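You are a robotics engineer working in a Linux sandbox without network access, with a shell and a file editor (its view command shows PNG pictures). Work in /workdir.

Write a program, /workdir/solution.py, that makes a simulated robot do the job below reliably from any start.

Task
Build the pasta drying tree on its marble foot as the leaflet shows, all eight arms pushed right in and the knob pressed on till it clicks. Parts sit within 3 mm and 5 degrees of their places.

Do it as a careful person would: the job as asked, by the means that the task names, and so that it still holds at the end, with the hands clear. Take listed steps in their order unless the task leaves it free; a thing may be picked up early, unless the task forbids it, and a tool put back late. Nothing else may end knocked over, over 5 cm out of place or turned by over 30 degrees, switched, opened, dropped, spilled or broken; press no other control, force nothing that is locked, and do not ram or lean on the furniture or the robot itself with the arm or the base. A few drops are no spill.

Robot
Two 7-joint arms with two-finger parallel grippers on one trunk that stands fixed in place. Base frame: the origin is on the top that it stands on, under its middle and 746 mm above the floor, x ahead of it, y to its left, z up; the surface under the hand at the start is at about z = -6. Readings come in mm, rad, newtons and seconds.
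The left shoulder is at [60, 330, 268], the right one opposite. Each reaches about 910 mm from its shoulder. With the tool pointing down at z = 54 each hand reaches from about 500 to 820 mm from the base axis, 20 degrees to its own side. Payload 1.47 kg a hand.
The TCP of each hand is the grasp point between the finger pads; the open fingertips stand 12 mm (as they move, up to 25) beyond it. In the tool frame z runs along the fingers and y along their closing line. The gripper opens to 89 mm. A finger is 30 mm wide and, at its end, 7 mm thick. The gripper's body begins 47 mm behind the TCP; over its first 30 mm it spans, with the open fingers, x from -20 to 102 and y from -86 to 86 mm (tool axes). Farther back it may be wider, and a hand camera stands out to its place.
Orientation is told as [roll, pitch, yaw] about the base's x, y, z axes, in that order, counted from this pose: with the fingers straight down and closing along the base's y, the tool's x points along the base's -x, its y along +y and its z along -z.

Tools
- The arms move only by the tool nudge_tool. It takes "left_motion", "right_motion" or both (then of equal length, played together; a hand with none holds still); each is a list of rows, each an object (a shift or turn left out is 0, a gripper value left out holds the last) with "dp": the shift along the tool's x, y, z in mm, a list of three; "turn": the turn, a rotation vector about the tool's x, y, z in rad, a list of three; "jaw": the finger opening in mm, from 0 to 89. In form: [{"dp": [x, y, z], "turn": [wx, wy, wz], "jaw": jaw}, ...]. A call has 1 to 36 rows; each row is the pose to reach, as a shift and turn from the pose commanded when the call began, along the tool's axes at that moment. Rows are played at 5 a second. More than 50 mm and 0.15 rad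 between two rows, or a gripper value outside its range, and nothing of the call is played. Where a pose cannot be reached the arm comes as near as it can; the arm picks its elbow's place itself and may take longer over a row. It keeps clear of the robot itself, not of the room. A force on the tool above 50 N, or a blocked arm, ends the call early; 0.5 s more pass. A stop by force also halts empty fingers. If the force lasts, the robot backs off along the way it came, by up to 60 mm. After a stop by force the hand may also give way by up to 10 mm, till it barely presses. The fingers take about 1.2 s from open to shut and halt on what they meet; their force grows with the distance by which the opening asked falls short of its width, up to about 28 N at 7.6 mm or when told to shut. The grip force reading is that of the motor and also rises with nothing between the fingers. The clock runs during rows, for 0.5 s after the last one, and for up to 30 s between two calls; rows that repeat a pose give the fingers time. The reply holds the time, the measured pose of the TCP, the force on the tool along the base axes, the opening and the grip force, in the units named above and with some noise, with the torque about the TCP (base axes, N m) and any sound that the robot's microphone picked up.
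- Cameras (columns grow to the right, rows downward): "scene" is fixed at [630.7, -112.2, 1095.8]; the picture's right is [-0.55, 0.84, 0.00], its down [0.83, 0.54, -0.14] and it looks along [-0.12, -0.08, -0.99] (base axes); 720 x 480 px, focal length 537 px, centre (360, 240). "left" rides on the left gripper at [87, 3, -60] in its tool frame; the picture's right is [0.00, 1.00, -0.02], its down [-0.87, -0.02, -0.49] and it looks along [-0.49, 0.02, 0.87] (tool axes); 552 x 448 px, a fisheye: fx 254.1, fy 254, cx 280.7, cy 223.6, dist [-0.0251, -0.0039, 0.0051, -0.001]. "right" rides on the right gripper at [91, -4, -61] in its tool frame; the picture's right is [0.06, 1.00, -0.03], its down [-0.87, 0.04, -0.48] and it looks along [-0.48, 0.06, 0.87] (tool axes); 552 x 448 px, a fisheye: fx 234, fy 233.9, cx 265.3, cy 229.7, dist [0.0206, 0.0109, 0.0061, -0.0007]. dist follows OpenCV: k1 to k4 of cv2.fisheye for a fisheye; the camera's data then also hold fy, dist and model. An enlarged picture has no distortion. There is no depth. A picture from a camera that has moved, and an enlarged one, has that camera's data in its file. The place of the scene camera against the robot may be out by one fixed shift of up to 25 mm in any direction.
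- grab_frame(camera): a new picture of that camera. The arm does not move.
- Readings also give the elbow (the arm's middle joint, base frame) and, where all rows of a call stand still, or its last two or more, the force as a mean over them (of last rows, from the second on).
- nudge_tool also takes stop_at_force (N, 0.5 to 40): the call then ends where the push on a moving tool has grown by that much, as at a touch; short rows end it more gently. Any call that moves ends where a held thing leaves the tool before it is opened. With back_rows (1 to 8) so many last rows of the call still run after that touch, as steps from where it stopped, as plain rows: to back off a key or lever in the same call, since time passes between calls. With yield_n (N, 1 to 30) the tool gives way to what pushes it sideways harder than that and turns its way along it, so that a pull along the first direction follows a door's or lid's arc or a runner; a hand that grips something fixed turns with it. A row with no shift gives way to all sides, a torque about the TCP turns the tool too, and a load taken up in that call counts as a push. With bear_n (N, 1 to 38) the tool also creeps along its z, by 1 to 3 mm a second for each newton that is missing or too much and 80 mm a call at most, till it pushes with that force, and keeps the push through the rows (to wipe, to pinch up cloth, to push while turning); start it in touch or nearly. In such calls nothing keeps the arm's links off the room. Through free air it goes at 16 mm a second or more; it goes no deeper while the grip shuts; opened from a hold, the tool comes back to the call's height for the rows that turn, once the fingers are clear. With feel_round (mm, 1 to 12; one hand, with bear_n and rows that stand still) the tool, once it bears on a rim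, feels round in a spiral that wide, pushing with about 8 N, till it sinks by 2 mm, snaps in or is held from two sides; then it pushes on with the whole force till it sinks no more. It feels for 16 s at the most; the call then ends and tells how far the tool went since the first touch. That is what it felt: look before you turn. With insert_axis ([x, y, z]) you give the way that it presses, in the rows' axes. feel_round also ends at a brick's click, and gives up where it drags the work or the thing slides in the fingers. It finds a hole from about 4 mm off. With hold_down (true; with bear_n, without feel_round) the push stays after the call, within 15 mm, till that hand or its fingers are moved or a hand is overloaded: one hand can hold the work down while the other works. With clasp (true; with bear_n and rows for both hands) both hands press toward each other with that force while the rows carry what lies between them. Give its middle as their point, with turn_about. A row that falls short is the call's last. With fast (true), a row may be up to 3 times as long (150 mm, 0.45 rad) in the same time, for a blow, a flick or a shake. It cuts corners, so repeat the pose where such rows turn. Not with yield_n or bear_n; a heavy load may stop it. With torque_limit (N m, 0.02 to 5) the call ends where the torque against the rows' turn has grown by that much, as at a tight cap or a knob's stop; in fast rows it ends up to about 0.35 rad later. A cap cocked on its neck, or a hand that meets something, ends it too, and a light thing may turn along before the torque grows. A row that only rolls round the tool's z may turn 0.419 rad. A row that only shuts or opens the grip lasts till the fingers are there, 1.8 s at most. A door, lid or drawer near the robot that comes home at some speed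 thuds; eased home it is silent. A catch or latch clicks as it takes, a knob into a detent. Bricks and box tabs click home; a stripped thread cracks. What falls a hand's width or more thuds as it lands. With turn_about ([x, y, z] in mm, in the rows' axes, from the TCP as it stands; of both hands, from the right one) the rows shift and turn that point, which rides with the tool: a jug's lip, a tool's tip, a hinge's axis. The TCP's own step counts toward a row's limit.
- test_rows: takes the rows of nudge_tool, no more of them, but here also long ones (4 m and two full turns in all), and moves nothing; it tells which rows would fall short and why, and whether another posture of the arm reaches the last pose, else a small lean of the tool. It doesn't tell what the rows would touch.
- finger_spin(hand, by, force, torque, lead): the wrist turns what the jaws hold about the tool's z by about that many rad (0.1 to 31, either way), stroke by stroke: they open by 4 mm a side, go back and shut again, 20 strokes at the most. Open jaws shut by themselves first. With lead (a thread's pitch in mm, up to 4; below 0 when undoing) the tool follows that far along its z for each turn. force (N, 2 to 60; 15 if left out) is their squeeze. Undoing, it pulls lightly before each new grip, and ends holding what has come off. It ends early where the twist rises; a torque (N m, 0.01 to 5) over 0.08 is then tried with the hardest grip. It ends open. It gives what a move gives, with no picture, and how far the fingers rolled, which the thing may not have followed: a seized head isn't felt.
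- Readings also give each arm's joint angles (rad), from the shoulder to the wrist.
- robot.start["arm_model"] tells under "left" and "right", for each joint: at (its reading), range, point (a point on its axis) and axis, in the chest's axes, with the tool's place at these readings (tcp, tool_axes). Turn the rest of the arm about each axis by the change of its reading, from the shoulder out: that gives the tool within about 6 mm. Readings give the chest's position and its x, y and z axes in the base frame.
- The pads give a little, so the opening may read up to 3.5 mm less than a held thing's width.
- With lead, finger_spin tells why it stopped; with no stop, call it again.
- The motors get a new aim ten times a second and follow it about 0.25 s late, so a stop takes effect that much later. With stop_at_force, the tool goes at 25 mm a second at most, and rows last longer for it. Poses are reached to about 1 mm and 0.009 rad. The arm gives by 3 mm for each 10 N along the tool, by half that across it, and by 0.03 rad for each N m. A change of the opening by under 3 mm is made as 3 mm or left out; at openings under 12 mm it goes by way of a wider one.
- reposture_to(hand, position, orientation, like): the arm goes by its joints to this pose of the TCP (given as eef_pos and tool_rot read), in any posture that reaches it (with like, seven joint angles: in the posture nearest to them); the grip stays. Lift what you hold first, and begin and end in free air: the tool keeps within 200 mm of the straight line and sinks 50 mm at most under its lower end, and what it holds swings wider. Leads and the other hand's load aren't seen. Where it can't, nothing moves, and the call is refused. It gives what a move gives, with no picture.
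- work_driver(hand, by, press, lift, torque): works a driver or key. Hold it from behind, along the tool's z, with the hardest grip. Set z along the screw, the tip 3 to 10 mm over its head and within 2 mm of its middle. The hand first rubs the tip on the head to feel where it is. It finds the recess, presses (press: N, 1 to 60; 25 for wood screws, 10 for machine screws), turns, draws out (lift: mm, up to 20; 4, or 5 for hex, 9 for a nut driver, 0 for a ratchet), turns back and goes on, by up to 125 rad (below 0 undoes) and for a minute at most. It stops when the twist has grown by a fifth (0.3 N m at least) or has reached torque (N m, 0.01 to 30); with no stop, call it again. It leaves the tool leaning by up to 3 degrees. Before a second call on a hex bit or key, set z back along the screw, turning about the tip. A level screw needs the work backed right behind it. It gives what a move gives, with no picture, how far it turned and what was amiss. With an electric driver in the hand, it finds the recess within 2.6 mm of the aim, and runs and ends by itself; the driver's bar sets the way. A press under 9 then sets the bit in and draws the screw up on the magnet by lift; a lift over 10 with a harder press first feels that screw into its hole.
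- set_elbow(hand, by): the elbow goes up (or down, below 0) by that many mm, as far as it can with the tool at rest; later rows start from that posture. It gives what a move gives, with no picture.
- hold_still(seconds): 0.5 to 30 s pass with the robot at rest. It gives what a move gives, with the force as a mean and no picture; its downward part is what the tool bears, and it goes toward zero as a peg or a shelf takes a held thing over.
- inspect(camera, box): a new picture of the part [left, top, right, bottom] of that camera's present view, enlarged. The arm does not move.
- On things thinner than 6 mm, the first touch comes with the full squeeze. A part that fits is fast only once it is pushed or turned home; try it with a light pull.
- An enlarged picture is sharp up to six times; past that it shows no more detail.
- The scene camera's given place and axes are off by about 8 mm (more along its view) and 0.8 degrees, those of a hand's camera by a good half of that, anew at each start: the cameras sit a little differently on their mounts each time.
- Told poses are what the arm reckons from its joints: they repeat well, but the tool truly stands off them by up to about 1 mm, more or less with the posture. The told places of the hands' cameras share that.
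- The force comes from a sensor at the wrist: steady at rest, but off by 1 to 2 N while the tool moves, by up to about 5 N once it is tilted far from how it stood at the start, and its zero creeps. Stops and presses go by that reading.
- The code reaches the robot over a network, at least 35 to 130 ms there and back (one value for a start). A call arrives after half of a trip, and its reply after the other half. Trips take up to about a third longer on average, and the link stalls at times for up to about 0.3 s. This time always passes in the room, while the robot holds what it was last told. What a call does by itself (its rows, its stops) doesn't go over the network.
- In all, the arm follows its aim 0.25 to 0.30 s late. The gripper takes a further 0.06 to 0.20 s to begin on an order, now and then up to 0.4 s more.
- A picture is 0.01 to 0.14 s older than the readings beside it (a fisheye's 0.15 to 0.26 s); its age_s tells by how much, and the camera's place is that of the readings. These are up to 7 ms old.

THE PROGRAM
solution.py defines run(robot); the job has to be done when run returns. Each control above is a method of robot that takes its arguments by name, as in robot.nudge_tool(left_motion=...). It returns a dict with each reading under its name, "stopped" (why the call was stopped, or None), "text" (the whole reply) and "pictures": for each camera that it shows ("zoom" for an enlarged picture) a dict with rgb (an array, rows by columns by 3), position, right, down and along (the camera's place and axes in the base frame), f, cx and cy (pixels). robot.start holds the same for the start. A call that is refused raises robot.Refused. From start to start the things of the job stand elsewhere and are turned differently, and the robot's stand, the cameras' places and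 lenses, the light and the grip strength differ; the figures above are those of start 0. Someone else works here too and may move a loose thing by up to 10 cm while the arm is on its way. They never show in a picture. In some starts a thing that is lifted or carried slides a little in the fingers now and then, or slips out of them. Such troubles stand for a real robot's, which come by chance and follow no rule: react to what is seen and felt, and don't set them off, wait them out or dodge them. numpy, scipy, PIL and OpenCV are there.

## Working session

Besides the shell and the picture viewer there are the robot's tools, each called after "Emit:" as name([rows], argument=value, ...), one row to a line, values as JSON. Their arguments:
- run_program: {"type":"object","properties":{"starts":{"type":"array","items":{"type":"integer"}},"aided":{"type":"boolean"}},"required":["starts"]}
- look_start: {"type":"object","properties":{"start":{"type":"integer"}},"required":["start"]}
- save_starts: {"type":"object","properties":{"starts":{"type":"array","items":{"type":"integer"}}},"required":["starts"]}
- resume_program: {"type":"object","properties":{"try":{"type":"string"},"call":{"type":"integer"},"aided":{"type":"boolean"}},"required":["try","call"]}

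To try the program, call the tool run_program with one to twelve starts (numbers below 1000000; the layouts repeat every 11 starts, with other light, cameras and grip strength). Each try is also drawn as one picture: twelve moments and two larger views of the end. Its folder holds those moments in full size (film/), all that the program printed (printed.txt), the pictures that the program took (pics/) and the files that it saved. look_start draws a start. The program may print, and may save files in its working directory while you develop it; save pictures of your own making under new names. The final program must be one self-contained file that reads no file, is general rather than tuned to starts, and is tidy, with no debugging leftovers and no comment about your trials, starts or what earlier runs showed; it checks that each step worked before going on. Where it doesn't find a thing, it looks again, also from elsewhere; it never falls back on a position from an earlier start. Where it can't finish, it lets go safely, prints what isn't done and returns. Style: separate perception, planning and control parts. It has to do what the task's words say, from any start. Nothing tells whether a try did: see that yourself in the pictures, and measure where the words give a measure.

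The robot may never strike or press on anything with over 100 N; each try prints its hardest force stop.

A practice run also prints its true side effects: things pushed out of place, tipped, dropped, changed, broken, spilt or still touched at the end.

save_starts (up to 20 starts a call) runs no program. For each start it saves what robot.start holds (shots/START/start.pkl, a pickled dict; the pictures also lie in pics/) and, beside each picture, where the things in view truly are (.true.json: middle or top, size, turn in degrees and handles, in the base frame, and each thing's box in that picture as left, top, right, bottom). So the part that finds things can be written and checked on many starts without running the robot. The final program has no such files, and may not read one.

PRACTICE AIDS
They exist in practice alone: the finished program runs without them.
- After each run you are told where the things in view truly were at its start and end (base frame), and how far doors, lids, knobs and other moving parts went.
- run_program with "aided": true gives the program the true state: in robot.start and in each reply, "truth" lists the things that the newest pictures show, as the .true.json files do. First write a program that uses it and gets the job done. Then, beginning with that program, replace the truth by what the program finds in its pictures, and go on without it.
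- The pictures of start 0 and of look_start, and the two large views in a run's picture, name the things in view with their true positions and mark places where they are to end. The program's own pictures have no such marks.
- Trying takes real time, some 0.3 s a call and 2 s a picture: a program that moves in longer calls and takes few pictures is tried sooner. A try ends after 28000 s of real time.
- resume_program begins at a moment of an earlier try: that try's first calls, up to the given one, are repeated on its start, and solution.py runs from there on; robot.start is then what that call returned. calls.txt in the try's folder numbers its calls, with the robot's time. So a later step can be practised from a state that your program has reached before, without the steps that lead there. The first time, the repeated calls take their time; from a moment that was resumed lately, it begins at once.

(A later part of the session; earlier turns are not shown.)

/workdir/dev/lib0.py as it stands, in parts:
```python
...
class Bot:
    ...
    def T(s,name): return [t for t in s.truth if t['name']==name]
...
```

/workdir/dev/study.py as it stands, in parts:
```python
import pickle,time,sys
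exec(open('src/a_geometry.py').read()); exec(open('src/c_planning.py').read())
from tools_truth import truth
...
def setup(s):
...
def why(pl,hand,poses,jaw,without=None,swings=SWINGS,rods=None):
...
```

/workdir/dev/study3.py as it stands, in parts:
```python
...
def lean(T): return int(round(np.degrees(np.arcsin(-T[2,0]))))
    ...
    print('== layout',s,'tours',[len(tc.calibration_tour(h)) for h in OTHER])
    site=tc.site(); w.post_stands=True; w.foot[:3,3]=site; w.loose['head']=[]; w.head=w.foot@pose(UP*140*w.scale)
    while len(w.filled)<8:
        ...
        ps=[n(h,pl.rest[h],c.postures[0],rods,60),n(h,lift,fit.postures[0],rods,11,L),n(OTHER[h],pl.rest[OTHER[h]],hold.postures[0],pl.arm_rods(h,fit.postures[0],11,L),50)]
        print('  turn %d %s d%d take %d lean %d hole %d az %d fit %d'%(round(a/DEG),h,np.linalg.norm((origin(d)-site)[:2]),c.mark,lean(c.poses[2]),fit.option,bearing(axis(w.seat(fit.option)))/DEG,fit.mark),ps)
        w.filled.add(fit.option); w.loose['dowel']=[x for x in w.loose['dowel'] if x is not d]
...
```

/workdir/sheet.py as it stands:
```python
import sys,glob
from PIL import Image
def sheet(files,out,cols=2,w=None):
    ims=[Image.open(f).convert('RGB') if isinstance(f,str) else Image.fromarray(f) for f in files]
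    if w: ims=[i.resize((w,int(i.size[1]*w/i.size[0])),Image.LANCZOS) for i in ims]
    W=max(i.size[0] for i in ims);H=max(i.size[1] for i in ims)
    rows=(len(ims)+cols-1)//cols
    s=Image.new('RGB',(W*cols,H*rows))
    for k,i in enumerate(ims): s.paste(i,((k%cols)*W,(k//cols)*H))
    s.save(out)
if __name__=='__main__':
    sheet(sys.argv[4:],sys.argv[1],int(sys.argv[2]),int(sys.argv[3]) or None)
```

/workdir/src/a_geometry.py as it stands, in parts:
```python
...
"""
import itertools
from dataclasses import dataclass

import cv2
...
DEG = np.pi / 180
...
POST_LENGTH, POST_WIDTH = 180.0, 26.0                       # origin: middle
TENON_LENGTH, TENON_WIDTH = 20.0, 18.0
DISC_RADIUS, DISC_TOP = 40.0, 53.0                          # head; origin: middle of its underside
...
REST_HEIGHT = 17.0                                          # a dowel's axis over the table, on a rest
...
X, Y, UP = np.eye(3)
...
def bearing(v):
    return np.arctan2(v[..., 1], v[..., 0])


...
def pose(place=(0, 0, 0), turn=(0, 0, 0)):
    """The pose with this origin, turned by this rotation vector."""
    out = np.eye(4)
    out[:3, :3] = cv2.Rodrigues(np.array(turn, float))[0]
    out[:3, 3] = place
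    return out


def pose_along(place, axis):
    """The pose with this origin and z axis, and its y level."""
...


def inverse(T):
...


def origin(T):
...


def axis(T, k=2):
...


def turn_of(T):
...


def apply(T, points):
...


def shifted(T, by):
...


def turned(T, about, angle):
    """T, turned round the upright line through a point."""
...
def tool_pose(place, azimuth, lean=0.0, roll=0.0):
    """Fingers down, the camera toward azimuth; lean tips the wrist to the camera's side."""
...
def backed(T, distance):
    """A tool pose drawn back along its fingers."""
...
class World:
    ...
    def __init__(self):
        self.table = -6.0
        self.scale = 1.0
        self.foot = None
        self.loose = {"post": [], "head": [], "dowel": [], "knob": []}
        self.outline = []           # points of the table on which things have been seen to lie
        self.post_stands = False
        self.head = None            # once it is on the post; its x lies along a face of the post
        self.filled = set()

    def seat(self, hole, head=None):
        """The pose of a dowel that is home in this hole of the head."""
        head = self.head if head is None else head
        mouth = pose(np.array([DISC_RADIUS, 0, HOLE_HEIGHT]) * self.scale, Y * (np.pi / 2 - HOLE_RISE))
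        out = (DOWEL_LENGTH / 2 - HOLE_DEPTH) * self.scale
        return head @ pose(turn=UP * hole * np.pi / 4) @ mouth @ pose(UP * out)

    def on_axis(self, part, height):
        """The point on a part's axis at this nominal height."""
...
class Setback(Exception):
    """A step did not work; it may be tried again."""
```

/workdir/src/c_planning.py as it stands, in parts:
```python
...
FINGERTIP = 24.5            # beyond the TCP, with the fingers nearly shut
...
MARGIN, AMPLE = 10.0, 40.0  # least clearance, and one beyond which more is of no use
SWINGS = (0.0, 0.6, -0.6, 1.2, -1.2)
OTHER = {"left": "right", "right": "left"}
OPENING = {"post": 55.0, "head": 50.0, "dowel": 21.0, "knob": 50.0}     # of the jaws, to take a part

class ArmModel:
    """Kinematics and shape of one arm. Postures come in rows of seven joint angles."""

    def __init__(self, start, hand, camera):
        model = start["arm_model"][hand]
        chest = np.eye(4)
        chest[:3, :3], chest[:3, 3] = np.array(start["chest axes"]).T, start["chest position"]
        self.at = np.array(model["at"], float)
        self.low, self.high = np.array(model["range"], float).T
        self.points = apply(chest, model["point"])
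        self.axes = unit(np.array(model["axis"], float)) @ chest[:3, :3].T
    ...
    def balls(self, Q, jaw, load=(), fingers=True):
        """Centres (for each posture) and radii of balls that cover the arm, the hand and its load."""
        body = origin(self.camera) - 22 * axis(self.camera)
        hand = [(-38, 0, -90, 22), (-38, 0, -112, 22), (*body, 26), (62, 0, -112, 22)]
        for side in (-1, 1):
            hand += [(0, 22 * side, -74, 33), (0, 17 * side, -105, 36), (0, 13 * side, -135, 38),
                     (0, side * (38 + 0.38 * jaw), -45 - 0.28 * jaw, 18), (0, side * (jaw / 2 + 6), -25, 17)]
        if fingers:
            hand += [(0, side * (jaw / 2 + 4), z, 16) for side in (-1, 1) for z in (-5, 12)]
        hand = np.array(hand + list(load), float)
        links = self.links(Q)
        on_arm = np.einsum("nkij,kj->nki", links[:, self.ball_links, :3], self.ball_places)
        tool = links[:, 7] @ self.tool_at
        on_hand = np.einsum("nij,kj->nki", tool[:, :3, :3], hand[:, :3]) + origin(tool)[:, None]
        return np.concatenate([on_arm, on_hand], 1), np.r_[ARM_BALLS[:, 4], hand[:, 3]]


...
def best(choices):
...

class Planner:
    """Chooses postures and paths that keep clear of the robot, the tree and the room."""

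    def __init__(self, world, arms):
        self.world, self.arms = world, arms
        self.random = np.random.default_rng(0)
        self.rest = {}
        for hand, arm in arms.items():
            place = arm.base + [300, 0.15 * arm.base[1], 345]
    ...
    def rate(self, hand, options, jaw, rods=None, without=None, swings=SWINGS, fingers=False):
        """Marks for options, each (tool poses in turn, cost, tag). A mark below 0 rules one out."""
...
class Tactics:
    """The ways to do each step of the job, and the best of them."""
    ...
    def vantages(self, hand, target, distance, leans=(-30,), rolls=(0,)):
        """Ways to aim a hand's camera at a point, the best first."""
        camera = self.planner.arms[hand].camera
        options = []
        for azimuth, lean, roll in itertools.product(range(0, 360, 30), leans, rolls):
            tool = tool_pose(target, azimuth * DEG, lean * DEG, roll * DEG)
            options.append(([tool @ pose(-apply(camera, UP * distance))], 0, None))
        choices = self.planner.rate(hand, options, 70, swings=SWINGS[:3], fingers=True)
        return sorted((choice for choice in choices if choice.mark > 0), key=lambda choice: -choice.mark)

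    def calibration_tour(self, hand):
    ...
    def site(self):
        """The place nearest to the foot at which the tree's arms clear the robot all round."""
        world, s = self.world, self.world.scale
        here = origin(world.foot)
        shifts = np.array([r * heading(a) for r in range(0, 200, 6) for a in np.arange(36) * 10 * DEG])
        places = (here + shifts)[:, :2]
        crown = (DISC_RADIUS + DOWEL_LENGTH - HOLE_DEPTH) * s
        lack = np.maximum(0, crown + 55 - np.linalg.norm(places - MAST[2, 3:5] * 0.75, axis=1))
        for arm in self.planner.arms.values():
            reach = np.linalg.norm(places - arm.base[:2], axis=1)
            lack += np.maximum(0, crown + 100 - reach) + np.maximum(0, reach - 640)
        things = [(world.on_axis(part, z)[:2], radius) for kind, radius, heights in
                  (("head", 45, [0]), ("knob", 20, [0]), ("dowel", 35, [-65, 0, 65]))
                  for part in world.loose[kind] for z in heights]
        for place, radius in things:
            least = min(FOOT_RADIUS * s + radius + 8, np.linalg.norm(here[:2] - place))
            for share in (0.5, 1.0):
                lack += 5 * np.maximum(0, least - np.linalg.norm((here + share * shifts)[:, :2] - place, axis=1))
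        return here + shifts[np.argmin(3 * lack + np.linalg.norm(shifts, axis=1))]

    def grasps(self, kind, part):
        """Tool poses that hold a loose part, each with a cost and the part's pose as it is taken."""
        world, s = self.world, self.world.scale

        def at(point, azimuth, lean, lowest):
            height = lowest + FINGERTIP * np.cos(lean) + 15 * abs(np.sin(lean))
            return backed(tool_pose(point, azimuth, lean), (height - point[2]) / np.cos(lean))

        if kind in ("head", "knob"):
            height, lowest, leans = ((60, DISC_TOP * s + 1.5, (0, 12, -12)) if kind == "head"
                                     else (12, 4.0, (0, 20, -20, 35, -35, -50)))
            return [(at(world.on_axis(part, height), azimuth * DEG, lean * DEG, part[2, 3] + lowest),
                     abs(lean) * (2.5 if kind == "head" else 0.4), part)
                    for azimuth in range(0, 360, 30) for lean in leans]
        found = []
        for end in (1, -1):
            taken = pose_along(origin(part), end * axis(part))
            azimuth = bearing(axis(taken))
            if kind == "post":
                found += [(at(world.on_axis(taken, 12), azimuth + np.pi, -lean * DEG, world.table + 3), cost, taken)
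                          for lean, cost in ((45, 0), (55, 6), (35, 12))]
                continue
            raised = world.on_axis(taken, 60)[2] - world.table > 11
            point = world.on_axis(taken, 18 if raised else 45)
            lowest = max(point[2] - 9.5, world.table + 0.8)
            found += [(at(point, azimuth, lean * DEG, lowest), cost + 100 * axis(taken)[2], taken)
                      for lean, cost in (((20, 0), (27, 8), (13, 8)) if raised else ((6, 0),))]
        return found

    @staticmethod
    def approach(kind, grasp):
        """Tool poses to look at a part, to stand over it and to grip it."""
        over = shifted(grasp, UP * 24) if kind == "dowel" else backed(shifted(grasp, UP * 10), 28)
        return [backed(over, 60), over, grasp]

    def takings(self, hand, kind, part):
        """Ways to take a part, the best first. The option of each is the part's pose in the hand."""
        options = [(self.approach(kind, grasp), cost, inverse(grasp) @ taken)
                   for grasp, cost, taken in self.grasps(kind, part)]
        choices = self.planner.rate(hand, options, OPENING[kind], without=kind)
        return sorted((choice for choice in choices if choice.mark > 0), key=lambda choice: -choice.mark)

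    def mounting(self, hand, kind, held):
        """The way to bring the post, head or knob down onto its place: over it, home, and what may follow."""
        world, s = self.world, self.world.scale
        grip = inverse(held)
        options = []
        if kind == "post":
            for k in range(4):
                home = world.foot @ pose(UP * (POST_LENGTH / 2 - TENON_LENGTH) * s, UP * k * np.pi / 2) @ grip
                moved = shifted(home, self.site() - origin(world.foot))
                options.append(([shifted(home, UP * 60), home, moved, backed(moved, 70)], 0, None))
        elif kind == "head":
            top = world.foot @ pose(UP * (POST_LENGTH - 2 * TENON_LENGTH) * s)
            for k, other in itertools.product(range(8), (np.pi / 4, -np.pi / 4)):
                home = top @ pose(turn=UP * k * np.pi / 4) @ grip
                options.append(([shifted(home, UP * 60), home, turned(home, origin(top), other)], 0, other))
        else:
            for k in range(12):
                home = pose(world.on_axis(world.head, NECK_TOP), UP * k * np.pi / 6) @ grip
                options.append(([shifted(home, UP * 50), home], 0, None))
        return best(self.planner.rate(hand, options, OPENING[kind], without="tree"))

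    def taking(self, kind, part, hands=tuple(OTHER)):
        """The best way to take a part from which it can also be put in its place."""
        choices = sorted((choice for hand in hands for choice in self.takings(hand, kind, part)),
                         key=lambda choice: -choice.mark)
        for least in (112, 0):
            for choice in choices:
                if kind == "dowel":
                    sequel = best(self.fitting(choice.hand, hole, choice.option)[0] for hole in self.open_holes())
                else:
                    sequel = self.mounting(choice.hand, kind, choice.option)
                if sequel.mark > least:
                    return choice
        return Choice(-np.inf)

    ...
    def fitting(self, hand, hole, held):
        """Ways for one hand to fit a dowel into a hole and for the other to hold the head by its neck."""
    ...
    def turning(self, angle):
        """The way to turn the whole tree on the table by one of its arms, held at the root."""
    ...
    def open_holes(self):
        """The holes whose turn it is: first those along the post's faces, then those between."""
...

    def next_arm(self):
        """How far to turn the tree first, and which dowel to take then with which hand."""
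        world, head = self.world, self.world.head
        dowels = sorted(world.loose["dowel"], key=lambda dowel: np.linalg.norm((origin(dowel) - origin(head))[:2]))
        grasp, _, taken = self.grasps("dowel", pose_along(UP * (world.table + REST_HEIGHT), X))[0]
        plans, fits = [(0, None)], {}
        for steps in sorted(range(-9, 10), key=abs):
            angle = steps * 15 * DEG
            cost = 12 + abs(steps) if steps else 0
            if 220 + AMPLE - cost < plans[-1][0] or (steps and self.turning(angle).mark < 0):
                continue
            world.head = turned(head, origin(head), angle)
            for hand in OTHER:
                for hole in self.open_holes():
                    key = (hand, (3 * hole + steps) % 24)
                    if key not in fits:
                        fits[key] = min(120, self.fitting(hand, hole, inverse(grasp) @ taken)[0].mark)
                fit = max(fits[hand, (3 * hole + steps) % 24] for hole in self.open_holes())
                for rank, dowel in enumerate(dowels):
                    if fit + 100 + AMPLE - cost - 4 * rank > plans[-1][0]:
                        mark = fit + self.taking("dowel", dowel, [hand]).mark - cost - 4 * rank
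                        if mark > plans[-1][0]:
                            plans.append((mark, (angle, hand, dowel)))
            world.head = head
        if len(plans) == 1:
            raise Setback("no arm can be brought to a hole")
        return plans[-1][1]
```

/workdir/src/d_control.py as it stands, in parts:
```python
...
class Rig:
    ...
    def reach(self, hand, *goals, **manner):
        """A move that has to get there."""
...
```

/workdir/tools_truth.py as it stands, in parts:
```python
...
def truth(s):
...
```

```bash
cd /workdir; python3 - <<'EOF'
s=open('src/c_planning.py').read()
a=s.index("    def next_arm(self):")
s=s[:a]+'''    def next_arm(self):
        """How far to turn the tree first, and which dowel to take then with which hand."""
        world, head = self.world, self.world.head
        dowels = sorted(world.loose["dowel"], key=lambda dowel: np.linalg.norm((origin(dowel) - origin(head))[:2]))
        top, plan, fits = 0, None, {}
        for steps in sorted(range(-9, 10), key=abs):
            angle = steps * 15 * DEG
            ceiling = EASY + 100 + AMPLE - (12 + abs(steps) if steps else 0)
            if ceiling < top + 3 or (steps and self.turning(angle).mark < 0):
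                continue
            with world.supposing(head=turned(head, origin(head), angle)):
                for (rank, dowel), hand in itertools.product(enumerate(dowels), OTHER):
                    takings = self.takings(hand, "dowel", dowel)[:3] if ceiling - 4 * rank > top + 3 else []
                    for taking, hole in itertools.product(takings, self.open_holes()):
                        mark = ceiling - 4 * rank + taking.mark - 100 - AMPLE
                        key = (hand, (3 * hole + steps) % 24, *np.round(turn_of(taking.option), 1))
                        if mark > top and key not in fits:
                            fits[key] = min(0, self.fitting(hand, hole, taking.option)[0].mark - EASY)
                        if mark > top and mark + fits[key] > top:
                            top, plan = mark + fits[key], (angle, hand, dowel)
        if plan is None:
            raise Setback("no dowel can be brought to a hole")
        return plan
'''
s=s.replace('''        return here + shifts[np.argmin(3 * lack + np.linalg.norm(shifts, axis=1))]
''','''        return shifted(world.foot, shifts[np.argmin(3 * lack + np.linalg.norm(shifts, axis=1))])

    def stand(self):
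        """The foot's pose at the site, turned so that the first dowel has a hole within easy reach."""
        world, site = self.world, self.site()
        grasp, _, taken = self.grasps("dowel", pose_along(UP * (world.table + REST_HEIGHT), X))[0]
        with world.supposing(head=site @ pose(UP * (POST_LENGTH - 2 * TENON_LENGTH) * world.scale)):
            marks = np.array([[self.fitting(hand, hole, inverse(grasp) @ taken)[0].mark
                               for hole in (np.arange(24) + 0.5) / 3] for hand in OTHER])
        marks = np.clip(np.minimum(marks, np.roll(marks, 1, 1)).max(0), 0, EASY).reshape(4, 6).max(0)
        steps = max(range(-3, 3), key=lambda k: marks[k] - 2 * abs(k))
        return site @ pose(turn=UP * steps * 15 * DEG)
''')
s=s.replace('''                moved = shifted(home, self.site() - origin(world.foot))
''','''                moved = world.stand @ inverse(world.foot) @ home
''')
s=s.replace("SWINGS = (","EASY = 118.0                # a mark that is good enough where both hands work side by side\nSWINGS = (")
s=s.replace('''        def at(point, azimuth, lean, lowest):
            height = lowest + FINGERTIP * np.cos(lean) + 15 * abs(np.sin(lean))
            return backed(tool_pose(point, azimuth, lean), (height - point[2]) / np.cos(lean))
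''','''        def at(point, azimuth, lean, lowest):
            height = lowest + FINGERTIP * np.cos(lean) + 15 * abs(np.sin(lean))
            return backed(tool_pose(point, azimuth, lean), (height - point[2]) / np.cos(lean))
''')
s=s.replace("((20, 0), (27, 8), (13, 8)) if raised else ((6, 0),))","((20, 0), (27, 8), (13, 8), (-42, 22)) if raised else ((6, 0), (13, 8)))")
open('src/c_planning.py','w').write(s)
s=open('src/a_geometry.py').read()
s=s.replace("import itertools\n","import itertools\nfrom contextlib import contextmanager\n")
s=s.replace('''        self.post_stands = False
''','''        self.stand = None           # the pose in which the foot is to carry the tree
        self.post_stands = False
''')
s=s.replace('''    def seat(self, hole''','''    @contextmanager
    def supposing(self, **changes):
        kept = {name: getattr(self, name) for name in changes}
        vars(self).update(changes)
        try:
            yield
        finally:
            vars(self).update(kept)

    def seat(self, hole''')
open('src/a_geometry.py','w').write(s)
s=open('dev/study3.py').read()
s=s.replace("site=tc.site(); w.post_stands=True; w.foot[:3,3]=site;","w.stand=tc.stand(); print('stand',origin(w.stand)-origin(w.foot),turn_of(inverse(w.foot)@w.stand)[2]/DEG,tc.taking('post',w.loose['post'][0]).mark); site=origin(w.stand); w.post_stands=True; w.foot=w.stand;")
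s=s.replace("""print('  turn %d %s d%d take %d lean %d hole %d az %d fit %d'%(round(a/DEG),h,np.linalg.norm((origin(d)-site)[:2]),c.mark,lean(c.poses[2]),fit.option,bearing(axis(w.seat(fit.option)))/DEG,fit.mark),ps)""","""print('t%d %s d%d %d L%d az%d %d'%(round(a/DEG),h[0],np.linalg.norm((origin(d)-site)[:2]),c.mark,lean(c.poses[2]),bearing(axis(w.seat(fit.option)))/DEG,fit.mark),''.join(map(str,ps)),end=' | ')""")
open('dev/study3.py','w').write(s)
EOF
(python3 dev/study3.py 0 1 2 3 4 > /tmp/o1 &  python3 dev/study3.py 5 6 7 8 9 10 > /tmp/o2; wait); cat /tmp/o1 /tmp/o2
```

```text
== layout 0 tours [5, 5]
stand [41.57 24.    0.  ] -2.1691330768472208e-15 137.7269908051842
t0 l d173 138 L20 az47 119 211 | t0 r d197 131 L27 az137 113 211 | t60 l d225 138 L20 az16 119 221 | t90 l d251 138 L20 az16 119 211 | t0 l d258 135 L20 az61 119 221 | t15 r d279 139 L20 az167 108 121 | t-90 r d318 139 L20 az167 108 121 | t-90 r d358 139 L20 az167 108 111 | time 13.7
== layout 1 tours [5, 5]
stand [0. 0. 0.] 7.777629826690531e-16 137.7416124516595
t0 l d194 139 L20 az78 120 221 | t0 r d240 139 L20 az-102 120 221 | t0 r d280 139 L20 az168 116 211 | t-60 r d307 134 L20 az-72 119 111 | t0 r d321 139 L20 az153 111 211 | t15 r d373 137 L20 az-102 120 121 | t-60 r d407 137 L20 az-72 119 121 | t-75 r d339 132 L20 az-57 114 111 | time 12.4
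== layout 2 tours [5, 5]
stand [0. 0. 0.] -1.6253457434074043e-15 137.70067159683362
t0 r d265 139 L20 az-64 116 121 | t60 r d255 134 L20 az-94 116 111 | t90 r d293 134 L20 az-94 116 111 | t90 r d304 139 L20 az-94 116 221 | t-15 r d343 139 L20 az-64 116 221 | t60 r d345 138 L20 az-94 116 121 | t90 r d368 138 L20 az-94 116 121 | t90 r d401 122 L20 az-94 116 221 | time 14.7
== layout 3 tours [5, 5]
stand [36.  0.  0.] -3.946059136464256e-16 137.65894930640445
t0 l d166 139 L20 az-7 129 212 | t0 l d253 138 L20 az173 109 221 | t30 r d210 139 L20 az-67 127 211 | t-60 l d287 136 L20 az53 128 111 | t0 l d318 136 L20 az7 128 112 | t15 r d297 139 L20 az-67 127 211 | t-60 l d350 136 L20 az53 128 111 | t-90 l d384 136 L20 az53 128 111 | time 19.4
== layout 4 tours [5, 5]
stand [ 31.18 -18.     0.  ] -29.99999999999999 137.44876271547244
t0 l d158 138 L20 az151 131 221 | t0 r d201 139 L20 az-28 114 221 | t-15 r d246 139 L20 az-133 122 231 | t0 l d288 132 L20 az46 130 111 | t30 l d290 138 L20 az31 131 321 | t30 l d332 132 L20 az151 131 131 | t15 l d375 136 L20 az-14 115 232 | t-90 l d440 139 L20 az166 131 221 | time 15.7
== layout 5 tours [5, 5]
stand [0. 0. 0.] 1.0731500176274514e-15 137.65765650051137
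t0 r d242 139 L20 az-81 108 111 | t0 l d313 139 L20 az99 117 111 | t-75 r d268 139 L20 az-66 116 111 | t0 l d352 139 L20 az114 107 111 | t0 l d392 139 L20 az69 117 111 | t-45 r d298 139 L20 az-65 116 111 | t0 l d431 139 L20 az114 107 111 | t90 r d328 127 L20 az-66 116 111 | time 7.6
== layout 6 tours [5, 5]
stand [0. 0. 0.] 3.415960952575842e-15 137.7633061047078
t0 l d162 138 L20 az47 125 211 | t0 l d189 139 L20 az138 121 221 | t15 r d204 139 L20 az-117 126 111 | t-45 r d246 138 L20 az-72 125 111 | t0 r d288 138 L20 az-117 126 111 | t0 l d302 139 L20 az62 125 231 | t-45 l d225 139 L20 az107 126 211 | t0 r d262 115 L20 az-72 125 231 | time 18.2
== layout 7 tours [5, 5]
stand [0. 0. 0.] 2.119875520240201e-15 137.77552570217378
t0 r d161 139 L20 az-108 119 121 | t0 r d197 126 L27 az162 116 121 | t0 l d309 139 L20 az71 118 221 | t-45 r d235 135 L20 az-63 118 111 | t0 l d340 139 L20 az71 118 231 | t-45 r d274 137 L20 az-63 118 111 | t0 l d372 125 L20 az117 119 211 | no dowel can be brought to a hole
time 7.7
== layout 8 tours [5, 5]
stand [42.  0.  0.] 0.0 137.44747228253559
t0 l d263 134 L20 az-5 125 112 | t30 r d288 135 L20 az-65 123 211 | t15 r d306 134 L20 az-140 123 321 | t0 r d335 138 L20 az130 109 221 | t0 l d366 135 L20 az-5 125 112 | t30 r d318 130 L20 az-65 123 121 | t-60 l d399 135 L20 az54 124 111 | t75 r d351 117 L20 az-140 123 231 | time 32.0
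== layout 9 tours [5, 5]
stand [0. 0. 0.] -3.718483823296947e-15 137.73288305836581
t0 l d229 139 L20 az41 129 111 | t0 r d273 139 L20 az-48 129 221 | t30 l d317 131 L27 az162 114 121 | t90 l d321 138 L20 az-18 127 112 | t0 r d393 134 L20 az-63 129 121 | t0 l d386 123 L20 az26 129 111 | t-15 r d432 136 L20 az-168 130 121 | t-135 r d357 134 L20 az-33 109 111 | time 11.7
== layout 10 tours [5, 5]
stand [0. 0. 0.] 2.119875520240201e-15 137.70154517278576
t0 l d209 139 L20 az71 120 211 | t0 r d235 138 L20 az162 116 121 | t60 l d248 139 L20 az41 120 211 | t-15 r d267 139 L20 az-63 120 111 | t0 l d285 139 L20 az71 120 211 | t0 r d327 139 L20 az161 116 211 | t15 r d205 129 L20 az-93 120 121 | t-60 r d305 130 L20 az-63 120 121 | time 6.5
```

```bash
cd /workdir; cat > dev/study4.py <<'EOF'
exec(open('dev/study.py').read().split("if __name__")[0])
def lean(T): return int(round(np.degrees(np.arcsin(-T[2,0]))))
for s,kind,i in((7,'dowel',7),):
    st,w,pl=setup(s); tc=Tactics(w,pl); d=w.loose[kind][i]; print(s,kind,origin(d),axis(d))
    print([(t['centre'],t['yaw'],t['tilt']) for t in truth(7) if 'dowel' in t['name']])
    w.post_stands=True; w.loose['head']=[]; w.head=w.foot@pose(UP*140*w.scale); w.head=pose(origin(w.head))
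    for g,c,t in tc.grasps(kind,d):
        print('  ',int(bearing(axis(g,0))/DEG),lean(g),[why(pl,h,tc.approach(kind,g),OPENING[kind],kind) for h in OTHER])
    held=inverse(g)@t
    for h in OTHER: print(' '.join('%d:%d'%(a,m-100) for a in range(-180,180,15) for m in [tc.fitting(h,a/45,held)[0].mark] if m>0))
EOF
python3 dev/study4.py; python3 sheet.py pics/a.png 2 0 shots/7/pics/000_scene.png shots/18/pics/000_scene.png
```

```text
7 dowel [107.  175.   13.1] [-0.1  -0.99  0.  ]
[([681.0, -183.0, 13.0], -128.0, 0), ([649.0, -158.0, 13.0], -128.0, 0), ([618.0, -134.0, 13.0], -128.0, 0), ([587.0, -109.0, 13.0], -128.0, 0), ([225.0, 162.0, 11.0], -96.0, 7), ([186.0, 167.0, 13.0], -96.0, 0), ([146.0, 171.0, 13.0], -96.0, 0), ([107.0, 175.0, 10.0], -96.0, 7), ([634.0, -146.0, 5.0], 142.0, 0), ([165.0, 165.0, 5.0], 152.0, 0)]
   -96 20 [(-8, 'obst b27@1 sw1.2'), (-11, 'obst b27@1 sw1.2')]
   -96 27 [(-8, 'obst b27@1 sw1.2'), (-13, 'obst b27@0 sw0.0')]
   -96 13 [(-2, 'obst b27@1 sw0.6'), (-3, 'obst b27@1 sw1.2')]
   -96 -42 [(-999, 'ik0'), (-999, 'ik0')]
   83 20 [(-999, 'ik1'), (-21, 'arm b22@2 sw1.2')]
   83 27 [(-1429, 'table b11@1 sw-0.6'), (-33, 'arm b22@1 sw1.2')]
   83 13 [(-999, 'ik1'), (-6, 'arm b27@0 sw1.2')]
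   83 -42 [(0, 'free[ 2.1 -0.  -0.6  2.7 -0.2  1.2  3.1]@1 sw0.6'), (8, 'free[ 0.2  0.3  1.2  2.4 -2.5  0.2  2.2]@0 sw1.2')]
```

View /workdir/pics/a.png

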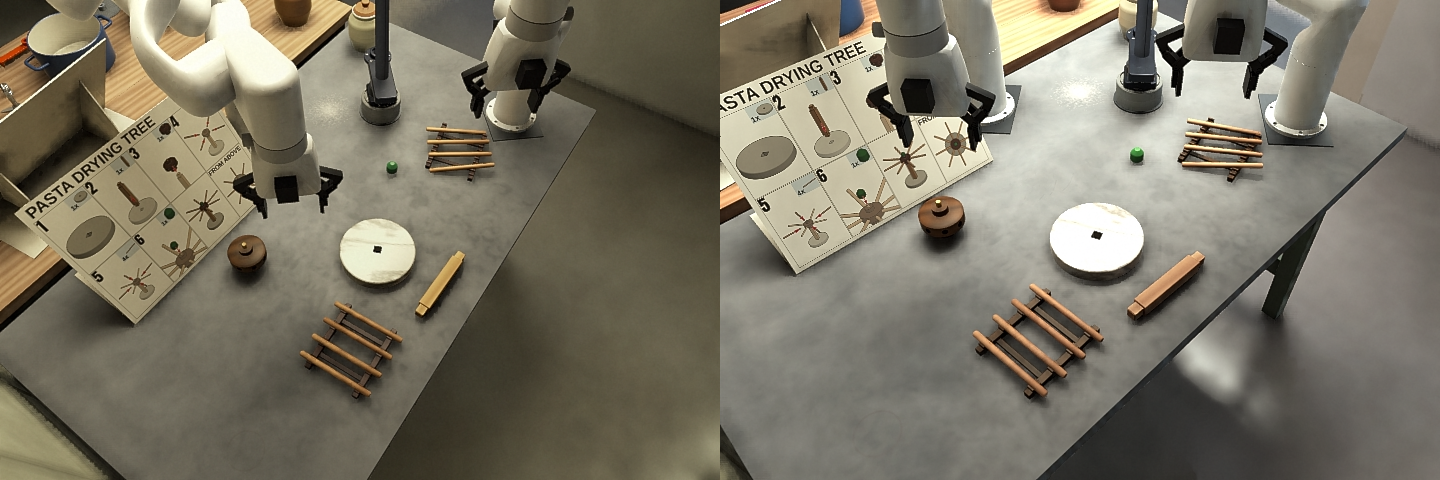

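```bash
cd /workdir; python3 - <<'EOF'
s=open('src/c_planning.py').read()
a=s.index("    def grasps(self"); b=s.index("    @staticmethod\n    def approach")
s=s[:a]+'''    def grasps(self, kind, part, unusual=False):
        """Tool poses that hold a loose part, each with a cost and the part's pose as it is taken."""
        world = self.world

        def at(point, azimuth, lean, lowest, roll=0.0):
            tool = tool_pose(point, azimuth, lean, roll)
            below = FINGERTIP * abs(tool[2, 2]) + 15 * abs(tool[2, 0]) + (OPENING[kind] / 2 + 7) * abs(tool[2, 1])
            return backed(tool, (lowest + below - point[2]) / abs(tool[2, 2]))

        if kind == "head":
            lowest = world.on_axis(part, DISC_TOP)[2] + 1.5
            return [(at(world.on_axis(part, 60), azimuth * DEG, lean * DEG, lowest), 2 * abs(lean), part)
                    for azimuth in range(0, 360, 30) for lean in ((10, -10, 18, -18) if unusual else (0,))]
        if kind == "knob":
            return [(at(world.on_axis(part, 12), azimuth * DEG, lean * DEG, part[2, 3] + 4), 0.4 * abs(lean), part)
                    for azimuth in range(0, 360, 30) for lean in ((20, -20, 35, -35, -50) if unusual else (0,))]
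        found = []
        for end in (1, -1):
            taken = pose_along(origin(part), end * axis(part))
            azimuth = bearing(axis(taken))
            if kind == "post":
                found += [(at(world.on_axis(taken, 12), azimuth + np.pi, -lean * DEG, origin(part)[2] - 10),
                           abs(lean - 45), taken) for lean in ((55, 35) if unusual else (45,))]
                continue
            raised = origin(part)[2] - world.table > 9
            ways = (itertools.product((30, 18, 6, -6), (13, 20, 27, 34), (0, 10, -10)) if raised and unusual
                    else [(18, 20, 0), (18, 27, 0), (6, 27, 0), (30, 20, 0)] if raised
                    else [(55, 0, 0), (30, 13, 0)] if unusual else [(45, 6, 0)])
            for along, lean, roll in ways:
                point = world.on_axis(taken, along)
                lowest = max(point[2] - 9.5, world.table + (6 if raised else 0.8))
                grasp = at(point, azimuth, lean * DEG - np.arcsin(axis(taken)[2]), lowest, roll * DEG)
                cost = 0.3 * abs(along - 18) + 0.7 * abs(lean - 20) + abs(roll) + 2 * (lowest + 9.5 - point[2])
                rails = np.abs(apply(inverse(tool_pose(point, azimuth)), world.rails))
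                cost += 30 * np.any((rails[:, 0] < 20) & (rails[:, 1] < 20))
                found.append((grasp, cost if raised else 8 * unusual, taken @ pose(turn=UP * roll * DEG)))
        return found

'''+s[b:]
a=s.index("    def takings(self"); b=s.index("    def mounting")
s=s[:a]+'''    def takings(self, kind, part, hands):
        """Ways to take a part, the best first. The option of each is the part's pose in the hand."""
        choices = []
        for unusual in (False, True):
            options = [(self.approach(kind, grasp), cost, inverse(grasp) @ taken)
                       for grasp, cost, taken in self.grasps(kind, part, unusual)]
            choices += [choice for hand in hands
                        for choice in self.planner.rate(hand, options, OPENING[kind], without=kind)]
            if best(choices).mark > 122:
                break
        return ranked(choices)

'''+s[b:]
s=s.replace('''        choices = sorted((choice for hand in hands for choice in self.takings(hand, kind, part)),
                         key=lambda choice: -choice.mark)
''','''        choices = self.takings(kind, part, hands)[:12]
''')
s=s.replace('''        choices = self.planner.rate(hand, options, 70, swings=SWINGS[:3], fingers=True)
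        return sorted((choice for choice in choices if choice.mark > 0), key=lambda choice: -choice.mark)
''','''        return ranked(self.planner.rate(hand, options, 70, swings=SWINGS[:3], fingers=True))
''')
s=s.replace('''class Planner:''','''def ranked(choices):
    return sorted((choice for choice in choices if choice.mark > 0), key=lambda choice: -choice.mark)


class Planner:''')
s=s.replace('''                for (rank, dowel), hand in itertools.product(enumerate(dowels), OTHER):
                    takings = self.takings(hand, "dowel", dowel)[:3] if ceiling - 4 * rank > top + 3 else []
                    for taking, hole in itertools.product(takings, self.open_holes()):
''','''                for rank, dowel in enumerate(dowels):
                    takings = self.takings("dowel", dowel, OTHER)[:8] if ceiling - 4 * rank > top + 3 else []
                    for taking, hole in itertools.product(takings, self.open_holes()):
                        hand = taking.hand
''')
open('src/c_planning.py','w').write(s)
s=open('src/a_geometry.py').read()
s=s.replace('''        self.stand = None ''','''        self.rails = np.empty((0, 3))   # points of a rest's rails beside the dowel last looked at
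        self.stand = None ''')
open('src/a_geometry.py','w').write(s)
EOF
(python3 dev/study3.py 2 6 > /tmp/o1 &  python3 dev/study3.py  7 8  > /tmp/o2; wait); cat /tmp/o1 /tmp/o2;  python3 -m cProfile -s tottime dev/study3.py 1 | head -22 | cut -c1-150
```

```text
== layout 2 tours [5, 5]
stand [0. 0. 0.] -1.6253457434074043e-15 137.69979972054435
t0 r d265 139 L20 az-64 116 121 | t60 r d255 134 L20 az-94 116 111 | t-15 r d293 130 L20 az160 118 122 | t0 l d304 124 L20 az70 116 211 | t0 r d343 139 L20 az-64 116 221 | t60 r d345 138 L20 az-94 116 121 | t-15 r d368 134 L20 az160 118 122 | t-135 r d401 122 L20 az-64 116 221 | time 16.6
== layout 6 tours [5, 5]
stand [0. 0. 0.] 3.415960952575842e-15 137.76344504639292
t0 l d162 138 L20 az47 125 211 | t0 l d189 139 L20 az138 121 221 | t15 r d204 139 L20 az-117 126 111 | t-45 r d246 138 L20 az-72 125 111 | t0 l d302 139 L20 az62 125 231 | t0 r d288 138 L20 az-117 126 111 | t-45 r d225 139 L20 az-72 125 231 | t0 l d262 139 L20 az107 126 211 | time 13.8
== layout 7 tours [5, 5]
stand [0. 0. 0.] 2.119875520240201e-15 137.7749699407048
t0 r d161 139 L20 az-108 119 121 | t0 r d197 130 L20 az162 116 121 | t0 l d309 139 L20 az71 118 221 | t-45 r d235 135 L20 az-63 118 111 | t0 l d340 139 L20 az71 118 231 | t0 r d274 127 L20 az-108 118 121 | t-45 l d372 125 L20 az117 119 211 | no dowel can be brought to a hole
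time 20.3
== layout 8 tours [5, 5]
stand [42.  0.  0.] 0.0 137.44747175707397
t0 l d263 134 L20 az-5 125 112 | t30 r d288 135 L20 az-65 123 211 | t15 r d306 134 L20 az-140 123 321 | t0 r d335 138 L20 az130 109 221 | t0 l d366 135 L20 az-5 125 112 | t30 r d318 130 L20 az-65 123 121 | t-60 l d399 135 L20 az54 124 111 | t75 r d351 119 L20 az-140 119 131 | time 33.4
== layout 1 tours [5, 5]
stand [0. 0. 0.] 7.777629826690531e-16 137.741157331753
t0 r d194 139 L20 az-102 120 221 | t0 r d240 139 L20 az168 116 211 | t-45 r d280 139 L20 az-57 114 231 | t-105 r d307 134 L20 az-72 119 111 | t0 r d32
         10892520 function calls (10873903 primitive calls) in 18.973 seconds

   Ordered by: internal time

   ncalls  tottime  percall  cumtime  percall filename:lineno(function)
     6491    2.679    0.000    3.475    0.001 <string>:129(rod_gaps)
   225073    1.998    0.000    1.998    0.000 {method 'reduce' of 'numpy.ufunc' objects}
    62106    1.698    0.000    1.698    0.000 {built-in method numpy._core._multiarray_umath.c_einsum}
    47926    1.656    0.000    2.713    0.000 <string>:54(links)
    12982    1.056    0.000    1.684    0.000 <string>:201(beyond)
     4976    1.015    0.000    6.671    0.001 <string>:65(follow)
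    42400    0.717    0.000    1.840    0.000 numeric.py:1556(cross)
     6491    0.647    0.000    8.895    0.001 <string>:209(clearance)
   254401    0.378    0.000    0.592    0.000 numeric.py:1420(normalize_axis_tuple)
    18936    0.364    0.000    0.530    0.000 _linalg.py:382(solve)
    47926    0.361    0.000    0.412    0.000 shape_base.py:380(stack)
     6491    0.314    0.000    2.829    0.000 <string>:195(room_gaps)
     9629    0.297    0.000    1.437    0.000 <string>:112(balls)
   127200    0.270    0.000    0.978    0.000 numeric.py:1482(moveaxis)
```

```bash
cd /workdir; python3 - <<'EOF'
s=open('src/c_planning.py').read()
a=s.index("MAST = "); b=s.index("FINGERTIP")
s=s[:a]+'''MAST = np.array([(-4, 0, 112, -46, 0, 256, 24), (-46, 0, 256, -89, 0, 447, 26), (-89, 0, 447, -90, 0, 700, 28),
                 (-80, 0, 740, -80, 0, 800, 70), (0, 0, 0, 0, 0, 55, 53), (-100, 12, 106, 63, 12, 106, 18),
                 (-100, -12, 106, 63, -12, 106, 18)], float)
'''+s[b:]
s=s.replace("MAST[2, 3:5]","MAST[0, 3:5]")
s=s.replace("(-38, 0, -90, 22), (-38, 0, -112, 22)","(-37, 0, -92, 20), (-37, 0, -110, 20)")
s=s.replace("(0, side * (38 + 0.38 * jaw), -45 - 0.28 * jaw, 18)","(0, side * (39 + 0.37 * jaw), -42 - 0.28 * jaw, 16)")
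open('src/c_planning.py','w').write(s)
EOF
sed -i 's/tc.grasps(kind,d):/tc.grasps(kind,d)+tc.grasps(kind,d,True)[12:21]:/' dev/study4.py; python3 dev/study4.py | tail -n +3; python3 dev/study3.py  7
```

```text
   -96 20 [(-7, 'obst b27@1 sw1.2'), (-11, 'obst b27@1 sw1.2')]
   -96 27 [(-5, 'obst b27@1 sw1.2'), (-11, 'free[ 1.5 -0.   0.   2.7 -0.1  0.  -3.1]@0 sw0.0')]
   -96 27 [(0, 'obst b27@0 sw1.2'), (-10, 'free[ 2.7  0.  -1.2  2.6  0.1  0.   3.1]@0 sw-1.2')]
   -96 20 [(-11, 'obst b27@1 sw1.2'), (-19, 'obst b27@1 sw0.0')]
   83 20 [(-999, 'ik1'), (-21, 'arm b22@2 sw1.2')]
   83 27 [(-1429, 'table b11@1 sw-0.6'), (-33, 'arm b22@1 sw1.2')]
   83 27 [(-1484, 'table b11@1 sw-0.6'), (-30, 'arm b22@1 sw1.2')]
   83 20 [(-999, 'ik1'), (-27, 'arm b22@2 sw1.2')]
   -96 13 [(-2, 'obst b27@1 sw0.6'), (-3, 'obst b27@1 sw1.2')]
   -93 13 [(-10, 'obst b27@1 sw0.6'), (-8, 'obst b27@1 sw1.2')]
   -98 13 [(8, 'obst b27@1 sw0.6'), (5, 'obst b27@1 sw0.6')]
   -96 20 [(-7, 'obst b27@1 sw1.2'), (-11, 'obst b27@1 sw1.2')]
   -92 20 [(-17, 'obst b27@1 sw0.6'), (-17, 'obst b27@1 sw1.2')]
   -99 20 [(1, 'obst b27@1 sw1.2'), (-4, 'obst b27@1 sw0.0')]
   -96 27 [(-5, 'obst b27@1 sw1.2'), (-11, 'free[ 1.5 -0.   0.   2.7 -0.1  0.  -3.1]@0 sw0.0')]
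   -90 27 [(-13, 'obst b27@1 sw1.2'), (-17, 'obst b27@1 sw1.2')]
   -101 27 [(1, 'obst b27@1 sw1.2'), (-7, 'obst b27@1 sw1.2')]
30:18 75:36 90:36 105:36 120:27 150:2
-180:29 -105:36 -90:36 -75:35 -60:15 165:19
== layout 7 tours [5, 5]
stand [0. 0. 0.] 2.119875520240201e-15 137.7749699407048
t0 r d161 139 L20 az-108 122 121 | t0 r d197 134 L20 az162 114 121 | t0 l d309 139 L20 az71 121 221 | t-45 r d235 135 L20 az-63 120 111 | t0 l d340 139 L20 az71 121 231 | t0 r d274 127 L20 az-108 122 121 | t-45 l d372 128 L20 az117 122 211 | no dowel can be brought to a hole
time 13.1
```

```bash
cd /workdir; python3 - <<'EOF'
s=open('src/c_planning.py').read()
a=s.index("            raised = origin(part)"); b=s.index("        return found")
s=s[:a]+'''            raised = origin(part)[2] - world.table > 9
            for along, lean, roll, cost in DOWEL_GRIPS[raised, unusual]:
                point = world.on_axis(taken, along)
                lowest = max(point[2] - 9.5, world.table + (6 if raised else 0.8))
                flip = -1 if lean < 0 else 1
                grasp = at(point, bearing(flip * axis(taken)), lean * DEG - flip * np.arcsin(axis(taken)[2]),
                           lowest, roll * DEG)
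                rails = np.abs(apply(inverse(tool_pose(point, azimuth)), world.rails))
                cost += 2 * (lowest + 9.5 - point[2]) * raised + 30 * np.any(rails[:, :2].max(1) < 20)
                found.append((grasp, cost, taken @ pose(turn=UP * flip * roll * DEG)))
'''+s[b:]
s=s.replace('''

class ArmModel:''','''# Grips on a dowel, by whether it lies raised and whether the usual ones won't do: how far out from
# its middle, lean (below 0: the camera is on the side of its tip) and roll in degrees, cost.
DOWEL_GRIPS = {
    (True, False): [(18, 20, 0, 0), (30, 20, 0, 4), (18, 27, 0, 5), (6, 27, 0, 8)],
    (True, True): [(30, 13, 0, 8), (-6, 32, 0, 14), (18, 18, 10, 12), (18, 18, -10, 12), (66, 10, 0, 18),
                   (42, -30, 0, 22), (30, -35, 0, 18), (18, -42, 0, 22)],
    (False, False): [(45, 6, 0, 0)],
    (False, True): [(55, 0, 0, 8), (30, 13, 0, 10), (68, -16, 0, 16)]}


class ArmModel:''')
open('src/c_planning.py','w').write(s)
EOF
python3 dev/study3.py  7
```

```text
== layout 7 tours [5, 5]
stand [0. 0. 0.] 2.119875520240201e-15 137.7749699407048
t0 r d161 139 L20 az-108 122 121 | t0 r d197 134 L20 az162 114 121 | t0 l d309 139 L20 az71 121 221 | t-45 r d235 135 L20 az-63 120 111 | t0 l d340 139 L20 az71 121 231 | t0 r d274 125 L18 az-108 118 121 | t-45 l d372 128 L20 az117 122 211 | no dowel can be brought to a hole
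time 8.0
```

```bash
cd /workdir; sed -i 's/tc.grasps(kind,d)+tc.grasps(kind,d,True)\[12:21\]:/tc.grasps(kind,d,True):/' dev/study4.py; python3 dev/study4.py | tail -n +3
```

```text
   -96 13 [(-8, 'obst b27@1 sw0.6'), (-12, 'obst b27@1 sw1.2')]
   -96 32 [(-13, 'table b27@2 sw0.6'), (-14, 'obst b27@0 sw1.2')]
   -92 18 [(-16, 'obst b27@1 sw0.6'), (-15, 'obst b27@1 sw1.2')]
   -99 18 [(3, 'obst b27@1 sw1.2'), (-1, 'obst b27@1 sw0.0')]
   -96 10 [(-12, 'obst b27@2 sw0.6'), (-20, 'obst b27@2 sw0.0')]
   83 -30 [(1, 'obst b26@2 sw0.0'), (0, 'free[ 1.4 -0.1  0.   2.8 -0.4 -0.1  0.3]@0 sw0.0')]
   83 -35 [(1, 'free[ 1.5  0.  -0.   2.7 -0.1  1.   3. ]@2 sw0.0'), (-2, 'free[ 0.8  0.3  0.6  2.3 -2.5  0.1  2.3]@1 sw0.6')]
   83 -42 [(-4, 'obst b31@2 sw1.2'), (-4, 'obst b31@2 sw1.2')]
   83 13 [(-999, 'ik1'), (-9, 'arm b22@2 sw1.2')]
   83 32 [(-999, 'ik0'), (-33, 'arm b22@1 sw1.2')]
   87 18 [(-999, 'ik1'), (5, 'arm b27@1 sw1.2')]
   80 18 [(-1491, 'table b11@0 sw-1.2'), (-43, 'arm b22@2 sw1.2')]
   83 10 [(-999, 'ik1'), (-22, 'arm b22@2 sw1.2')]
   -96 -30 [(-999, 'ik1'), (-999, 'ik0')]
   -96 -35 [(-999, 'ik1'), (-999, 'ik0')]
   -96 -42 [(-999, 'ik1'), (-999, 'ik0')]
```

```bash
cd /workdir; python3 - <<'EOF'
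s=open('src/c_planning.py').read()
s=s.replace('''                lowest = max(point[2] - 9.5, world.table + (6 if raised else 0.8))
''','''                wanted = point[2] - 9.5 - 0.25 * abs(roll)
                lowest = max(wanted, world.table + 1)
''').replace("2 * (lowest + 9.5 - point[2]) * raised","2 * (lowest - wanted) * raised")
s=s.replace('''[(30, 13, 0, 8), (-6, 32, 0, 14), (18, 18, 10, 12), (18, 18, -10, 12), (66, 10, 0, 18),
                   (42, -30, 0, 22), (30, -35, 0, 18), (18, -42, 0, 22)]''','''[(30, 13, 0, 8), (-6, 32, 0, 14), (18, 18, 10, 12), (18, 18, -10, 12), (66, 10, 0, 18),
                   (14, 20, 18, 20), (14, 20, -18, 20), (10, 21, 26, 28), (10, 21, -26, 28), (30, -35, 0, 20)]''')
s=s.replace("(30, 13, 0, 10), (68, -16, 0, 16)]","(30, 13, 0, 10), (68, -16, 0, 16)]")
open('src/c_planning.py','w').write(s)
EOF
python3 dev/study3.py  7;  python3 dev/study4.py | tail -n +3 | head -10
```

```text
== layout 7 tours [5, 5]
stand [0. 0. 0.] 2.119875520240201e-15 137.7749699407048
t0 r d161 139 L20 az-108 122 121 | t0 r d197 134 L20 az162 114 121 | t0 l d309 139 L20 az71 121 221 | t-45 r d235 135 L20 az-63 120 111 | t0 l d340 139 L20 az71 121 231 | t0 r d274 125 L18 az-108 118 121 | t-45 l d372 128 L20 az117 122 211 | t0 r d405 92 L19 az-63 117 231 | time 9.2
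   -96 13 [(-8, 'obst b27@1 sw0.6'), (-12, 'obst b27@1 sw1.2')]
   -96 32 [(-13, 'table b27@2 sw0.6'), (-14, 'obst b27@0 sw1.2')]
   -92 18 [(-15, 'obst b27@1 sw0.6'), (-14, 'obst b27@1 sw1.2')]
   -99 18 [(3, 'obst b27@1 sw1.2'), (-1, 'obst b27@1 sw0.0')]
   -96 10 [(-12, 'obst b27@2 sw0.6'), (-20, 'obst b27@2 sw0.0')]
   -89 19 [(-18, 'obst b27@1 sw1.2'), (-13, 'obst b27@1 sw1.2')]
   -102 19 [(11, 'obst b27@1 sw1.2'), (5, 'obst b27@1 sw0.0')]
   -86 19 [(-16, 'obst b27@1 sw1.2'), (-8, 'obst b27@1 sw1.2')]
   -105 19 [(20, 'obst b27@1 sw1.2'), (14, 'obst b27@1 sw0.6')]
   83 -35 [(1, 'free[ 1.5  0.  -0.   2.7 -0.1  1.   3. ]@2 sw0.0'), (-2, 'free[ 0.8  0.3  0.6  2.3 -2.5  0.1  2.3]@1 sw0.6')]
```

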